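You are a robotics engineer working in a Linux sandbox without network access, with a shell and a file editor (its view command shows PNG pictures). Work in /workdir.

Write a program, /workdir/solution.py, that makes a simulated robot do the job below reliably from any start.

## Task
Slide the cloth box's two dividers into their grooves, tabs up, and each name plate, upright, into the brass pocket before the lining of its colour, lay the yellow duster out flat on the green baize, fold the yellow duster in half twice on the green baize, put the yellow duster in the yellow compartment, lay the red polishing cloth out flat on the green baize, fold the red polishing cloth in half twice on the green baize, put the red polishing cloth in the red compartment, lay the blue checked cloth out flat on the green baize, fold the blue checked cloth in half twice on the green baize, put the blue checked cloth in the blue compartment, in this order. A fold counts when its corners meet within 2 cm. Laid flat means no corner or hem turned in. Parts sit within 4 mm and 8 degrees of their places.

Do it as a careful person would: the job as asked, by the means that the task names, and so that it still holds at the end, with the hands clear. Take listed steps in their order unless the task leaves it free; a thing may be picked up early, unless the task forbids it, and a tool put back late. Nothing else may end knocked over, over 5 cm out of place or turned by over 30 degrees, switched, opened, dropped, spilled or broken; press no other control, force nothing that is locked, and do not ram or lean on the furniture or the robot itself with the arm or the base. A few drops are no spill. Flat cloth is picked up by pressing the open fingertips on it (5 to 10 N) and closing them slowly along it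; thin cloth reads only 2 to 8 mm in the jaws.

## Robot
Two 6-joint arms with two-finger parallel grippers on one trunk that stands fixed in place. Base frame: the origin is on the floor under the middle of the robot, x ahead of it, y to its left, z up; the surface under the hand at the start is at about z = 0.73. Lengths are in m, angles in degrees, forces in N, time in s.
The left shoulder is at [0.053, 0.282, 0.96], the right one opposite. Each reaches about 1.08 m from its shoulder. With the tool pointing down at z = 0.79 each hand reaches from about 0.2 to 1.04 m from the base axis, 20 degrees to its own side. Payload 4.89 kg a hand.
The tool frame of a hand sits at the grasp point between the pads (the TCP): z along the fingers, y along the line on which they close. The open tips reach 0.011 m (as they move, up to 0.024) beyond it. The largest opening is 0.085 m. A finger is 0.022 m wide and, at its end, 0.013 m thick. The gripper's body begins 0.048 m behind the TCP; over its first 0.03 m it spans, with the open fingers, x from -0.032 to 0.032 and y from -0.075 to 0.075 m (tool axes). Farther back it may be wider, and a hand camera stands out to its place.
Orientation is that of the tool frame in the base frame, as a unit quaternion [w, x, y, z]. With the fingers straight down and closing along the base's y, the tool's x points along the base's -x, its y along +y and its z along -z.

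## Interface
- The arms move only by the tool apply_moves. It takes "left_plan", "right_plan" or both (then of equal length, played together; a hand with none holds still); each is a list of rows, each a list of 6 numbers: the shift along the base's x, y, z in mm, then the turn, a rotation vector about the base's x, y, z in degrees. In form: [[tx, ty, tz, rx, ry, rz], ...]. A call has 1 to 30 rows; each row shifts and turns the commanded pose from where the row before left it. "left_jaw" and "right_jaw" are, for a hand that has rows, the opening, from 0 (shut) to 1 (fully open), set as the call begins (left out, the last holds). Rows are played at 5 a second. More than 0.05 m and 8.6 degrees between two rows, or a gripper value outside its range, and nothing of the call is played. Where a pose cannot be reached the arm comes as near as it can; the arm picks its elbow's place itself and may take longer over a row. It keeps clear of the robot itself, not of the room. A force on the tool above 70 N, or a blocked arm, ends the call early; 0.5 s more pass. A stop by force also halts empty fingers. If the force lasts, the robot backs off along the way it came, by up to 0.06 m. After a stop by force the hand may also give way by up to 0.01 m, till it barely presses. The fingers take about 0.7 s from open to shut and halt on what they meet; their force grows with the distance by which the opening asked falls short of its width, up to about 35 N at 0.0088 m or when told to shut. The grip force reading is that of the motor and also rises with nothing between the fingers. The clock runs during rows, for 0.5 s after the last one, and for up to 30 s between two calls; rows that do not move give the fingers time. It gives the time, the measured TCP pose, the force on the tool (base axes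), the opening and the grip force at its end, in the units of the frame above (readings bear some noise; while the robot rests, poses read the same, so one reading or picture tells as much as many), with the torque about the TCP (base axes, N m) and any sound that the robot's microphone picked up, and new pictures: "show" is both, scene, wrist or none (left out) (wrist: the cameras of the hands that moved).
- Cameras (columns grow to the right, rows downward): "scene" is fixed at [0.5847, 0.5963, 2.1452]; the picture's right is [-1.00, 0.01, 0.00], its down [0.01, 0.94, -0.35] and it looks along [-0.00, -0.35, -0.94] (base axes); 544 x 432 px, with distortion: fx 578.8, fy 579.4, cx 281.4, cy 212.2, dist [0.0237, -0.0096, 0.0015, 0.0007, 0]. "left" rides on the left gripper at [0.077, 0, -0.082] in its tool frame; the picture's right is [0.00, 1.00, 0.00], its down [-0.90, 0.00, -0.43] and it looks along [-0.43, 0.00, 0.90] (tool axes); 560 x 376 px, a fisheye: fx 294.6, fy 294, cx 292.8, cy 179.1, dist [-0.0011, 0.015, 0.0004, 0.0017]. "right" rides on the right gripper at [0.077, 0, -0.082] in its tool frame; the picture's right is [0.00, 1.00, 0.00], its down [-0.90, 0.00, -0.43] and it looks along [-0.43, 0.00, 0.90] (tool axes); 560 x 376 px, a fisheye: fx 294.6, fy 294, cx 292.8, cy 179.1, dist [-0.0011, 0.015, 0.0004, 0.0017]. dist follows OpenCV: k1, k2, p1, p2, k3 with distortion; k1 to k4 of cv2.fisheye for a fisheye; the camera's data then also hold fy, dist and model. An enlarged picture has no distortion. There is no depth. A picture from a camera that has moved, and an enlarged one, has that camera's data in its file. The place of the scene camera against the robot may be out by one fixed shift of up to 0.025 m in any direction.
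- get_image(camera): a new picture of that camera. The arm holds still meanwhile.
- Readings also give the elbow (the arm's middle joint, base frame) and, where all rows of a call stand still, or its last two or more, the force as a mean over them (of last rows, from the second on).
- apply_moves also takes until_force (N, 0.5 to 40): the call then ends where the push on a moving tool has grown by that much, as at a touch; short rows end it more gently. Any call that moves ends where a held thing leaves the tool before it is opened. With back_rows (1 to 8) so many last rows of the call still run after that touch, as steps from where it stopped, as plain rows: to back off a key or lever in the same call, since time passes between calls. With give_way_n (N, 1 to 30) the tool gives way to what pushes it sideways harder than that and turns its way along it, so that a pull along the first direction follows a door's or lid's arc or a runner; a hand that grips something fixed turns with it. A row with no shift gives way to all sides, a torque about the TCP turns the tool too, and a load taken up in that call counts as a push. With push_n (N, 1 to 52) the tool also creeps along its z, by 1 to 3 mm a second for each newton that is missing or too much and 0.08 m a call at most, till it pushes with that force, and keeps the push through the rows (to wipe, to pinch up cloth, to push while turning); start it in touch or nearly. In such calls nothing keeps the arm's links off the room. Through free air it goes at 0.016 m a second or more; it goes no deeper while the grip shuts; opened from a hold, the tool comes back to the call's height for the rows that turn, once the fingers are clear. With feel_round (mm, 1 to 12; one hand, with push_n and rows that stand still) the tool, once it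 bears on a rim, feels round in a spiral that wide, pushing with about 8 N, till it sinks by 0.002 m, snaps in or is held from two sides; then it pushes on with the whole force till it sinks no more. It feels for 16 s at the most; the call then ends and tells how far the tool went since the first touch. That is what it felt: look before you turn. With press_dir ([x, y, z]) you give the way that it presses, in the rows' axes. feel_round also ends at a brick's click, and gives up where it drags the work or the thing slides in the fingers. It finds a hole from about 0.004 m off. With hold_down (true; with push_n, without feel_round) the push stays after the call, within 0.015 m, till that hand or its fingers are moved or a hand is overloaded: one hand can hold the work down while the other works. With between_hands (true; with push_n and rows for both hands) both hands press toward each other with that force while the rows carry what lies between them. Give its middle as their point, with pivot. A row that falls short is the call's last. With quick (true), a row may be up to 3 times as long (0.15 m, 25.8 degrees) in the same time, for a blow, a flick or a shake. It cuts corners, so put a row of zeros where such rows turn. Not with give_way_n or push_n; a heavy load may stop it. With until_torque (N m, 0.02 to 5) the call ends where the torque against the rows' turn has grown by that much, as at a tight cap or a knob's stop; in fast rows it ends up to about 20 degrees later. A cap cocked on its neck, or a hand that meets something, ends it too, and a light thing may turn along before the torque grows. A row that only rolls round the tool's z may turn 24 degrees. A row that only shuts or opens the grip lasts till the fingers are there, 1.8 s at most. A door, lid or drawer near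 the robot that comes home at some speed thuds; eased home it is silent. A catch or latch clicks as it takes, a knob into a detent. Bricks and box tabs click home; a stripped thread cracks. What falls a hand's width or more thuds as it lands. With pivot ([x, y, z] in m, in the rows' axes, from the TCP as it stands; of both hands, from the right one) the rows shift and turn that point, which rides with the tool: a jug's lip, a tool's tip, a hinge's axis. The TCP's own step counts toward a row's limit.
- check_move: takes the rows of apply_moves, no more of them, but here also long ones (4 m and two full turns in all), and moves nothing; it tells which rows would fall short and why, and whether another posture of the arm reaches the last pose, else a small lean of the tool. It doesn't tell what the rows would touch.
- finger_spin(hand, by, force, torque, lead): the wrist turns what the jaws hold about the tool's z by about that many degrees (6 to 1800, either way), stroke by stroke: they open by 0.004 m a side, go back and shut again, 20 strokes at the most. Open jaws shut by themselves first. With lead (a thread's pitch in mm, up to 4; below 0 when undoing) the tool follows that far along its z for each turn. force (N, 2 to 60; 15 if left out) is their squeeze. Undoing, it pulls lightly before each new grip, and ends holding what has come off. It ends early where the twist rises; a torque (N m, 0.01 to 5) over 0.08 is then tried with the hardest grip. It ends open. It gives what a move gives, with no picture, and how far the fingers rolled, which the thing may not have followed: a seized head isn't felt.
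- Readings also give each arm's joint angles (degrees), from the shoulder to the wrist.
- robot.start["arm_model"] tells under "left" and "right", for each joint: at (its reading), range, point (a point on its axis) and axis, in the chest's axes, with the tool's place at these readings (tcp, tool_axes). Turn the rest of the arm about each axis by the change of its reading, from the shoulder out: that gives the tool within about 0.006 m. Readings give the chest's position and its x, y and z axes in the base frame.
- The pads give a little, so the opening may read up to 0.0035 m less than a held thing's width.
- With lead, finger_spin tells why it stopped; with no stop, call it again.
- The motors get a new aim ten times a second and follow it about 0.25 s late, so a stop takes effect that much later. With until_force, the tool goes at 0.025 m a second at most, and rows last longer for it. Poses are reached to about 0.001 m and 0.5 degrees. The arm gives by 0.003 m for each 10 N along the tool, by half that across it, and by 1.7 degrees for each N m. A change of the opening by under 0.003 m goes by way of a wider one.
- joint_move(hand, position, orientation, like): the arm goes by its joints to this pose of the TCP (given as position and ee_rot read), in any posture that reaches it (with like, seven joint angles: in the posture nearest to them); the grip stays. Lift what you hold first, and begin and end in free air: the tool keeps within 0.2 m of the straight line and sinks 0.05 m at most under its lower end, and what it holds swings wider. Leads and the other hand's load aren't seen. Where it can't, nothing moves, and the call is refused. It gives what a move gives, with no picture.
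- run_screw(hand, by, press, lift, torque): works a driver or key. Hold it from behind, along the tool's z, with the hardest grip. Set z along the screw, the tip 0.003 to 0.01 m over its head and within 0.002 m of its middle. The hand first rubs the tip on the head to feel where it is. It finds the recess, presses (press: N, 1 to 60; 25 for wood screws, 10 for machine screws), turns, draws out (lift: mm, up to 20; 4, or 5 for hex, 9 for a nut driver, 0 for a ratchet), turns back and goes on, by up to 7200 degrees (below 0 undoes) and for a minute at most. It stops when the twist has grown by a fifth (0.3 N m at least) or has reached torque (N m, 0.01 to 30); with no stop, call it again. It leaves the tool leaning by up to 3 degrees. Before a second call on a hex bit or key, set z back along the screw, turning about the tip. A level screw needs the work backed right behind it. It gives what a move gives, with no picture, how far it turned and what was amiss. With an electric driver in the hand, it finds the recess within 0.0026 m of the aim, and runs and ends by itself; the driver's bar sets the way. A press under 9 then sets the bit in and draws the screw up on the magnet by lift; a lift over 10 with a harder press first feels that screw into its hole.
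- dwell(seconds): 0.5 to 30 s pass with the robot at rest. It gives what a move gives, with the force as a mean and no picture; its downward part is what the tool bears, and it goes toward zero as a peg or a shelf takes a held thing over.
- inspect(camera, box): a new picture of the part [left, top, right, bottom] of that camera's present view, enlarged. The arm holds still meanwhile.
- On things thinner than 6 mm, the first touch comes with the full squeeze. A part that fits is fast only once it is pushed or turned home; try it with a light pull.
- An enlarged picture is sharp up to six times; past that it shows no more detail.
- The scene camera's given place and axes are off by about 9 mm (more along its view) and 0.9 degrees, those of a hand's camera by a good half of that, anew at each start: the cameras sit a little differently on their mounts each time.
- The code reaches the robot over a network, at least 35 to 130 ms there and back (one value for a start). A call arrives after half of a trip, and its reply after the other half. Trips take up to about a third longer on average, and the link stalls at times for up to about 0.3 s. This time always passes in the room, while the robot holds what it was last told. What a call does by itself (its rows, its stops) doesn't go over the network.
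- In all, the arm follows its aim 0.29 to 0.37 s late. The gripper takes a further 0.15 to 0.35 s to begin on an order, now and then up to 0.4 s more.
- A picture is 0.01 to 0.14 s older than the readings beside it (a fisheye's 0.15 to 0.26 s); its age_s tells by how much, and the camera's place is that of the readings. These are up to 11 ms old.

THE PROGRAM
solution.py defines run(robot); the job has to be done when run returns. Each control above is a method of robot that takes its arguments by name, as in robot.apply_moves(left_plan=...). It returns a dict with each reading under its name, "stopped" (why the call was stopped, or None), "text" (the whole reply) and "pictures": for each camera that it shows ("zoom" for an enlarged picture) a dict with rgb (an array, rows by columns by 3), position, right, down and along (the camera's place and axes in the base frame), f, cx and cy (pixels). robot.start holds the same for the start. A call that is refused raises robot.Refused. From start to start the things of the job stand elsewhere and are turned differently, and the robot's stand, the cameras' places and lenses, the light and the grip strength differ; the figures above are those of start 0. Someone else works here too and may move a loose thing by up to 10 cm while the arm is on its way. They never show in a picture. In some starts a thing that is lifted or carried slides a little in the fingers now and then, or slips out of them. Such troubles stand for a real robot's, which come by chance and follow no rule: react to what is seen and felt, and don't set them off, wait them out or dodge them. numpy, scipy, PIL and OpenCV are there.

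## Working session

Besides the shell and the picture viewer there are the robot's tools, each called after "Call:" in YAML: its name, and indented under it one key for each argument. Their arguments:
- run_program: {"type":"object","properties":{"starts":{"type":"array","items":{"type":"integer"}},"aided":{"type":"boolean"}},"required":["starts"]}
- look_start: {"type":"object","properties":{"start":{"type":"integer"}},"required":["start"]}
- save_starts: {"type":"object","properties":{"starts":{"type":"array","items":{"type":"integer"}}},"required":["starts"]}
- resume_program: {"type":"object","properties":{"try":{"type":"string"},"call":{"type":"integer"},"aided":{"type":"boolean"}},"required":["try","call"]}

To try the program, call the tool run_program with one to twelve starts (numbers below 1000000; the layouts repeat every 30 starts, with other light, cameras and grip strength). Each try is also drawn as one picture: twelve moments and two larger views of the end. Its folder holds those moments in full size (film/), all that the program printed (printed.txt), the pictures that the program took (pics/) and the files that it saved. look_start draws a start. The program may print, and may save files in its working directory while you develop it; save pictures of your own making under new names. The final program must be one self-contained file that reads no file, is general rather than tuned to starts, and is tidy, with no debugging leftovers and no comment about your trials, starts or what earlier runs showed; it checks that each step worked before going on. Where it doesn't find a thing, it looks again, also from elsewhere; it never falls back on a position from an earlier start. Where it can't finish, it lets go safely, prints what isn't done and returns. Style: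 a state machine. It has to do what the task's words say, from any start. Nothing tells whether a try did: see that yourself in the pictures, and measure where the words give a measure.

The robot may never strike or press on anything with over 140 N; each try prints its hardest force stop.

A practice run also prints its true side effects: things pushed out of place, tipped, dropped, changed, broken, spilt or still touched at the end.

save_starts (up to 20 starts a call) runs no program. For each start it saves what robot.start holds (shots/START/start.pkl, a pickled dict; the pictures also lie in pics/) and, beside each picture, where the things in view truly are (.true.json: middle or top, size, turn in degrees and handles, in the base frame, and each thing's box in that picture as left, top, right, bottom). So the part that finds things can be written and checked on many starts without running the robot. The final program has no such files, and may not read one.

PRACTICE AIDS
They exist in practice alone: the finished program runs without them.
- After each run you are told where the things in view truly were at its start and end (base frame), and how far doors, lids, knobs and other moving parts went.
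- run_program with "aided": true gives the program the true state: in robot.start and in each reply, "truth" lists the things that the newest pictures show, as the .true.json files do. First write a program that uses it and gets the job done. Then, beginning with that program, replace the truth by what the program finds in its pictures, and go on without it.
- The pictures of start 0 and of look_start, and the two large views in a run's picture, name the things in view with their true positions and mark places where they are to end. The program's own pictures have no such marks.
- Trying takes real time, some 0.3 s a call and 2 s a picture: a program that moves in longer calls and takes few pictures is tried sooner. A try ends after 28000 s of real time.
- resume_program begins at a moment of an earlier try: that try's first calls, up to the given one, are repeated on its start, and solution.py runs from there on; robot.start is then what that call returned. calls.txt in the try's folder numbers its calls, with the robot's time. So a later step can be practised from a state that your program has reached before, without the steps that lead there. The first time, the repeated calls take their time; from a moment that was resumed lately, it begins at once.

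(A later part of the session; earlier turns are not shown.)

View /workdir/v/a.png

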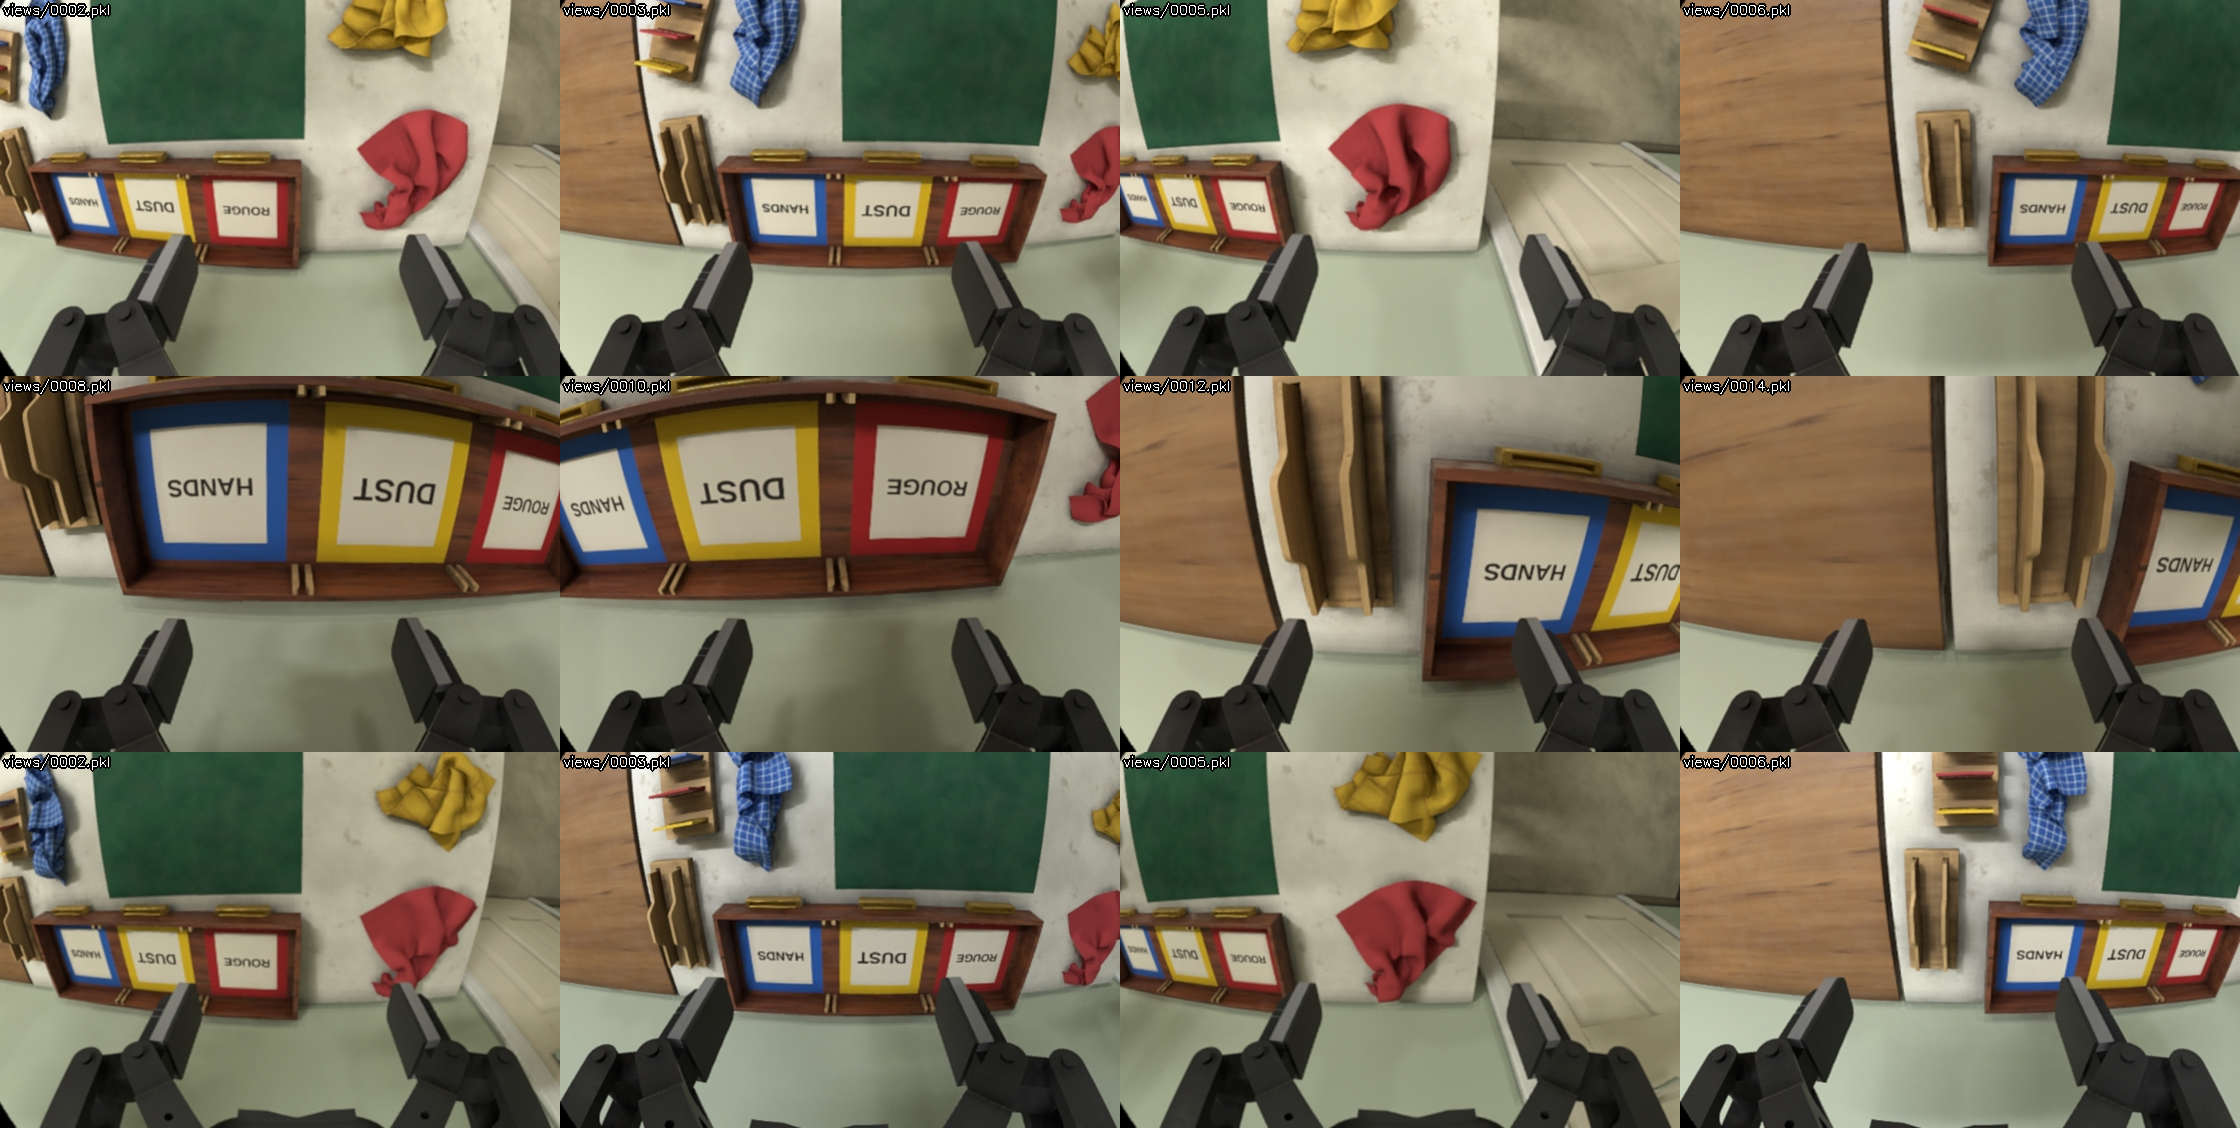

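```bash
cd /workdir && ls && wc -l src/*.py exp/common.py exp/cm.py exp/e17.py exp/e18.py && cat src/a_geometry.py
```

```text
build.py
dev
exp
mo.py
mont.py
pics
runs
sh.sh
shots
solution.py
src
start0
tab.py
v
  381 src/a_geometry.py
  294 src/b_robot.py
  173 src/c_table.py
  271 src/d_things.py
  103 src/e_outline.py
  223 src/f_pair.py
  204 src/g_cloth.py
  163 exp/common.py
   61 exp/cm.py
   35 exp/e17.py
   31 exp/e18.py
 1939 total
from collections import namedtuple
from functools import lru_cache
from itertools import combinations, product, takewhile
from math import atan2, cos, degrees, hypot, radians, sin

import cv2
import numpy as np
from scipy.optimize import least_squares
from scipy.spatial.transform import Rotation

HANDS = ("left", "right")
OTHER = {"left": "right", "right": "left"}
SIDE = {"left": 1.0, "right": -1.0}
UP = np.array([0.0, 0.0, 1.0])
GAMMA = 2.2


class Trouble(Exception):
    """A step did not work and cannot go on as planned."""


# ---------------------------------------------------------------- geometry

def unit(v):
    return np.asarray(v, float) / max(hypot(*v), 1e-12)


def cross(a, b):
    return np.array([a[1] * b[2] - a[2] * b[1], a[2] * b[0] - a[0] * b[2], a[0] * b[1] - a[1] * b[0]])


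def at(xy, z):
    return np.array([xy[0], xy[1], z], float)


def heading(v):
    return degrees(atan2(v[1], v[0]))


def toward(angle):
    return np.array([cos(radians(angle)), sin(radians(angle))])


def wrap(angle, period=360.0):
    return (angle + period / 2) % period - period / 2


def across(v):
    return np.array([-v[1], v[0]])


def turn(vector):
    """The matrix of a rotation vector in degrees."""
    return cv2.Rodrigues(np.radians(np.asarray(vector, float)))[0]


def turn_between(a, b):
    """The rotation vector, in degrees about the base axes, that takes a to b."""
    return np.degrees(cv2.Rodrigues(b @ a.T)[0][:, 0])


def pointing(yaw=0.0, lean=0.0, azimuth=0.0):
    """Tool axes: fingers down, turned by yaw, then leaned so that they point toward azimuth."""
    axis = -across(toward(azimuth))
    return turn(at(axis, 0) * lean) @ turn(UP * yaw) @ np.diag([-1.0, 1.0, -1.0])


class Pose:
    """A rigid placement: axes as the columns of r, origin p."""

    def __init__(self, p, r=None):
        self.p = np.array(p, float)
        self.r = np.eye(3) if r is None else np.array(r, float)

    @staticmethod
    def flat(x, y, z, yaw):
        return Pose([x, y, z], turn(UP * yaw))

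    def __call__(self, points):
        return np.asarray(points, float) @ self.r.T + self.p

    def __mul__(self, other):
        return Pose(self(other.p), self.r @ other.r)

    def inverse(self):
        return Pose(-self.r.T @ self.p, self.r.T)

    def shifted(self, by):
        return Pose(self.p + np.asarray(by, float), self.r)

    def nudged(self, six):
        """Shifted (mm) and turned (degrees) along and about its own axes."""
        return self * Pose(np.asarray(six[:3]) / 1000, turn(six[3:]))

    @property
    def yaw(self):
        return heading(self.r[:, 0])


def rectangle(half_x, half_y, z=0.0, middle=(0.0, 0.0)):
    """Corners, counter-clockwise."""
    return np.array([[middle[0] + a * half_x, middle[1] + b * half_y, z]
                     for a, b in ((1, 1), (-1, 1), (-1, -1), (1, -1))])


def sides(corners):
    return [(corners[k], corners[(k + 1) % len(corners)]) for k in range(len(corners))]


# ---------------------------------------------------------------- pictures

def sample(image, pixels):
    """Bilinear samples of an image at an array of (column, row) positions."""
    shape = pixels.shape[:-1]
    flat = np.ascontiguousarray(pixels, np.float32).reshape(-1, 2)
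    count = len(flat)
    flat = np.vstack([flat, np.zeros((-count % 1024, 2), np.float32)]).reshape(-1, 1024, 2)
    out = cv2.remap(image, flat, None, cv2.INTER_LINEAR, borderMode=cv2.BORDER_CONSTANT)
    return out.reshape((-1,) + image.shape[2:])[:count].reshape(shape + image.shape[2:])


class View:
    """A picture with its camera.

    mount is the correction of the camera's given place; grip is the pose and the opening
    of the hand that carries it.
    """

    def __init__(self, camera, picture, mount=np.zeros(6), grip=None):
        self.camera, self.grip = camera, grip
        self.rgb = picture["rgb"].astype(np.float32)
        self.size = np.array(self.rgb.shape[1::-1])
        axes = np.column_stack([picture["right"], picture["down"], picture["along"]])
        self.given = Pose(picture["position"], Rotation.from_matrix(axes).as_matrix())
        self.focal = np.array([picture["f"], picture.get("fy", picture["f"])])
        self.centre = np.array([picture["cx"], picture["cy"]]) - 0.5
        self.model = picture.get("model")
        self.dist = picture.get("dist")
        self.pose = self.given.nudged(mount)
        self.grain = max(1.0, self.focal[0] / 600)

    def project(self, points, pose=None):
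        c = (pose or self.pose).inverse()(points)
        if self.model == "fisheye":
            r = np.maximum(np.hypot(c[..., 0], c[..., 1]), 1e-9)
            angle = np.arctan2(r, c[..., 2])
            xy = c[..., :2] * (self._bent(np.minimum(angle, 1.5)) / r)[..., None]
        else:
            xy = c[..., :2] / np.maximum(c[..., 2:], 1e-3)
            if self.model:
                xy = self._distorted(np.clip(xy, -1.5, 1.5))
        return xy * self.focal + self.centre

    def _bent(self, angle):
        return angle * (1 + sum(k * angle ** (2 * n + 2) for n, k in enumerate(self.dist)))

    def _distorted(self, xy):
        k1, k2, p1, p2, k3 = self.dist
        x, y = xy[..., 0], xy[..., 1]
        s = x * x + y * y
        g = 1 + s * (k1 + s * (k2 + s * k3))
        return np.stack([x * g + 2 * p1 * x * y + p2 * (s + 2 * x * x),
                         y * g + p1 * (s + 2 * y * y) + 2 * p2 * x * y], -1)

    def rays(self, pixels):
        seen = (np.asarray(pixels, float) - self.centre) / self.focal
        if self.model == "fisheye":
            r = np.maximum(np.linalg.norm(seen, axis=-1, keepdims=True), 1e-9)
            angle = r.copy()
            for _ in range(6):
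                angle -= (self._bent(angle) - r) * angle / self._bent(angle)
            d = np.concatenate([seen / r * np.sin(angle), np.cos(angle)], -1)
        else:
            xy = seen.copy()
            for _ in range(6 if self.model else 0):
                xy -= self._distorted(xy) - seen
            d = np.concatenate([xy, np.ones_like(xy[..., :1])], -1)
            d /= np.linalg.norm(d, axis=-1, keepdims=True)
        return d @ self.pose.r.T

    def on_level(self, pixels, z):
        """Where the pixels' rays meet the level plane at z."""
        d = self.rays(pixels)
        return self.pose.p + d * ((z - self.pose.p[2]) / np.minimum(d[..., 2:], -1e-6))

    def shows(self, pixels, margin=1.0):
        return np.all((pixels >= margin) & (pixels <= self.size - 1 - margin), axis=-1)

    def sees(self, points):
        """Which points are in the picture and not behind the hand's own fingers."""
        shown = self.shows(self.project(points), 2)
        if self.grip is None:
            return shown
        pose, opening = self.grip
        eye = pose.inverse()(self.pose.p)
        way = pose.inverse()(points) - eye
        front, back = (eye + way * (x - eye[0]) / np.minimum(way[..., :1], -1e-6) for x in (0.02, -0.014))
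        between_pads = np.abs(back[..., 1]) < opening / 2 - 0.005
        beside = np.abs(front[..., 1]) > opening / 2 + np.where(front[..., 2] > -0.008, 0.02, 0.036)
        return shown & ((between_pads | beside) & (front[..., 2] > -0.03) | (front[..., 2] > tip_reach(opening) - 0.002))

    def colours(self, points):
        """The colours seen at points of the room; black where they are out of the picture."""
        pixels = self.project(points)
        return sample(self.rgb, pixels) * self.shows(pixels)[..., None]


class Plan:
    """A grid of square cells on a level plane; rows run along x and columns along y."""

    def __init__(self, low, high, z, cell):
        self.low, self.cell = np.array(low, float), cell
        self.shape = tuple(np.round((np.array(high) - self.low) / cell).astype(int))
        rows, columns = np.indices(self.shape)
        self.points = np.dstack([self.low[0] + rows * cell, self.low[1] + columns * cell,
                                 np.full(self.shape, float(z))])

    def place(self, pixels):
        return self.low + np.asarray(pixels, float)[..., ::-1] * self.cell

    def pixel(self, points):
        return ((np.asarray(points, float)[..., :2] - self.low) / self.cell)[..., ::-1]

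    def region(self, polygon):
        mask = np.zeros(self.shape, np.uint8)
        cv2.fillPoly(mask, [np.round(self.pixel(polygon) * 16).astype(np.int32)], 1, shift=4)
        return mask > 0


def hue_saturation_value(rgb):
    hsv = cv2.cvtColor(np.ascontiguousarray(rgb, np.float32).reshape(-1, 1, 3) / 255, cv2.COLOR_RGB2HSV)
    return [hsv[..., k].reshape(rgb.shape[:-1]) for k in range(3)]


# Middle of the hue, its spread, and the least saturation.
HUES = {"green": (138, 38, 0.26), "yellow": (45, 13, 0.60), "red": (358, 11, 0.52),
        "blue": (218, 24, 0.20), "oak": (33, 9, 0.36), "mahogany": (14, 13, 0.25)}


def coloured(rgb, colour):
    """Which of the samples have the named colour; "pale" is the table top or a label."""
    hue, saturation, value = hue_saturation_value(rgb)
    if colour == "pale":
        return (saturation < 0.36) & (value > 0.27)
    middle, spread, least = HUES[colour]
    return (np.abs(wrap(hue - middle)) < spread) & (saturation > least) & (value > 0.08)


def biggest_patch(mask):
    count, labels, stats, _ = cv2.connectedComponentsWithStats(mask.astype(np.uint8))
    if count < 2:
        return np.zeros(mask.shape, bool)
    return labels == 1 + np.argmax(stats[1:, cv2.CC_STAT_AREA])


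def morph(mask, how, size):
    disc = cv2.getStructuringElement(cv2.MORPH_ELLIPSE, (size, size))
    return cv2.morphologyEx(mask.astype(np.uint8), how, disc) > 0


Edge = namedtuple("Edge", "a b test hull", defaults=[None])
Fit = namedtuple("Fit", "numbers place found expected")


def between(left, right):
    """An edge test for two named colours."""
    return lambda a, b: coloured(a, left) & coloured(b, right)


def silhouette(half_x, half_y, low, high, colour):
    """The edges that can bound the picture of a cuboid of one colour."""
    def test(a, b):
        return coloured(a, colour) & ~coloured(b, colour)

    foot, top = (rectangle(half_x, half_y, z) for z in (low, high))
    return [Edge(*ends, test, np.vstack([foot, top]))
            for pair in sides(foot) + sides(top) + list(zip(foot, top)) for ends in (pair, pair[::-1])]


def trace_edge(view, a, b, reach, test, spacing=4.0):
    """Find the edge that is expected from a to b, at most reach pixels to either side.

    test(colours on the left, colours on the right) tells where a step is of the right
    kind, left and right as seen in the picture when going from a to b. Gives a row (share
    along the edge, pixel, normal) for each find, and the number of places that were in view.
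    """
    coarse = view.project(a + np.linspace(0, 1, 9)[:, None] * (b - a))
    count = int(np.clip(np.linalg.norm(np.diff(coarse, axis=0), axis=1).sum() / spacing, 3, 80))
    share = (np.arange(count) + 0.5) / count
    points = a + share[:, None] * (b - a)
    pixels = view.project(points)
    along = view.project(points + 1e-3 * (b - a)) - pixels
    along /= np.maximum(np.linalg.norm(along, axis=1, keepdims=True), 1e-9)
    normal = np.column_stack([-along[:, 1], along[:, 0]])
    offsets = np.arange(-np.ceil(reach) - 3.5, np.ceil(reach) + 3.6, 0.5)
    lines = pixels[:, None] + offsets[:, None] * normal[:, None]
    profile = sum(sample(view.rgb, lines + k * along[:, None]) for k in (-1.0, 0.0, 1.0)) / 3
    inner = np.arange(7, len(offsets) - 7)
    before, after = profile[:, inner - 6], profile[:, inner + 6]
    step = np.linalg.norm(profile[:, inner + 2] - profile[:, inner - 2], axis=-1)
    fitting = test(before, after) & view.shows(lines[:, inner - 7], 2) & view.shows(lines[:, inner + 7], 2)
    best = np.argmax(step * fitting, axis=1)
    k = np.arange(count)
    in_view = view.sees(points)
    good = fitting[k, best] & (step[k, best] > 10) & in_view
    left, right = before[k, best] ** GAMMA, after[k, best] ** GAMMA
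    window = profile[k[:, None], inner[best][:, None] + np.arange(-5, 6)] ** GAMMA
    blend = np.einsum("nkc,nc->nk", window - left[:, None], right - left)
    blend /= np.maximum(np.sum((right - left) ** 2, axis=1), 1.0)[:, None]
    where = offsets[inner[best]] + 0.5 * (5.5 - np.clip(blend, 0, 1).sum(axis=1))
    return np.column_stack([share, pixels + where[:, None] * normal, normal])[good], in_view.sum()


def trace_edges(view, edges, place, reach):
    """Trace the edges of a thing at a place, reach metres to either side; each row begins with its edge's index."""
    finds, expected = [np.zeros((0, 6))], np.zeros(len(edges))
    eye = place.inverse()(view.pose.p)
    for index, (a, b, test, hull) in enumerate(edges):
        if hull is None or np.max((hull - eye) @ cross(a - eye, b - eye)) < 1e-12:
            width = reach * view.focal[0] / np.linalg.norm((a + b) / 2 - eye)
            rows, expected[index] = trace_edge(view, place(a), place(b), max(width, 1.5), test)
            finds.append(np.column_stack([np.full(len(rows), index), rows]))
    return np.vstack(finds), expected


def fit_edges(views, edges, place, sigma, reaches, camera=lambda numbers, view: view.pose):
    """Fit numbers so that a thing's edges lie on those in the pictures.

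    place(numbers) is the thing's pose and camera(numbers, view) that of a view; the numbers
    begin at zero and may stray by about sigma; reaches are the search widths of the passes.
    """
    sigma = np.array(sigma, float)
    scaled = np.zeros(len(sigma))
    ends = np.array([edge[:2] for edge in edges])

    def misses(trial, finds):
        out = []
        for view, rows in zip(views, finds):
            a, b = ends[rows[:, 0].astype(int)].transpose(1, 0, 2)
            seen = view.project(place(trial * sigma)(a + rows[:, 1:2] * (b - a)), camera(trial * sigma, view))
            out.append(np.sum((seen - rows[:, 2:4]) * rows[:, 4:6], axis=1) / view.grain)
        return np.concatenate(out + [0.4 * trial])

    for reach in reaches:
        finds, expected = zip(*(trace_edges(view, edges, place(scaled * sigma), reach) for view in views))
        for loss, scale in (("soft_l1", 0.4), ("cauchy", 0.6)):
            scaled = least_squares(misses, scaled, loss=loss, f_scale=scale, max_nfev=20, args=(finds,)).x
        for view in views:
            view.pose = camera(scaled * sigma, view)
    indices = np.vstack(finds)[:, 0].astype(int)
    found = np.bincount(indices, np.abs(misses(scaled, finds)[:len(indices)]) < 1.0, len(edges))
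    dbg_fit(views, edges, place(scaled * sigma), finds)  #DBG
    return Fit(scaled * sigma, place(scaled * sigma), found, sum(expected))


def search(views, marks, low, high, level):
    """The upright place between low and high where a thing's marks agree best with the views, and that share.

    marks are pairs of a colour test and points of one height in the thing's own frame.
    """
    cell = 0.004
    radius = int(max(np.abs(points[:, :2]).sum(1).max() for _, points in marks) / cell) + 1
    maps = []
    for test, points in marks:
        plan = Plan(np.array(low) - radius * cell, np.array(high) + radius * cell, level + points[0, 2], cell)
        seen = [view.sees(plan.points) for view in views]
        agreed = sum(test(view.colours(plan.points)) & mask for view, mask in zip(views, seen))
        maps.append((agreed / np.maximum(sum(seen), 1)).astype(np.float32))
    rows, columns = np.array(plan.shape) - 2 * radius

    def best_at(yaw):
        total = np.zeros((rows, columns), np.float32)
        for (_, points), share in zip(marks, maps):
            for row, column in np.round(Pose.flat(0, 0, 0, yaw)(points)[:, :2] / cell).astype(int) + radius:
                total += share[row:row + rows, column:column + columns] / len(points)
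        _, score, _, pixel = cv2.minMaxLoc(cv2.blur(total, (2, 2), anchor=(0, 0)))
        return score / len(marks), yaw, plan.place(np.array(pixel) + radius + 0.5)

    _, yaw, _ = max((best_at(yaw) for yaw in range(0, 360, 4)), key=lambda entry: entry[0])
    score, yaw, middle = max((best_at(yaw + more) for more in range(-3, 4)), key=lambda entry: entry[0])
    return Pose.flat(*middle, level, yaw), score
```

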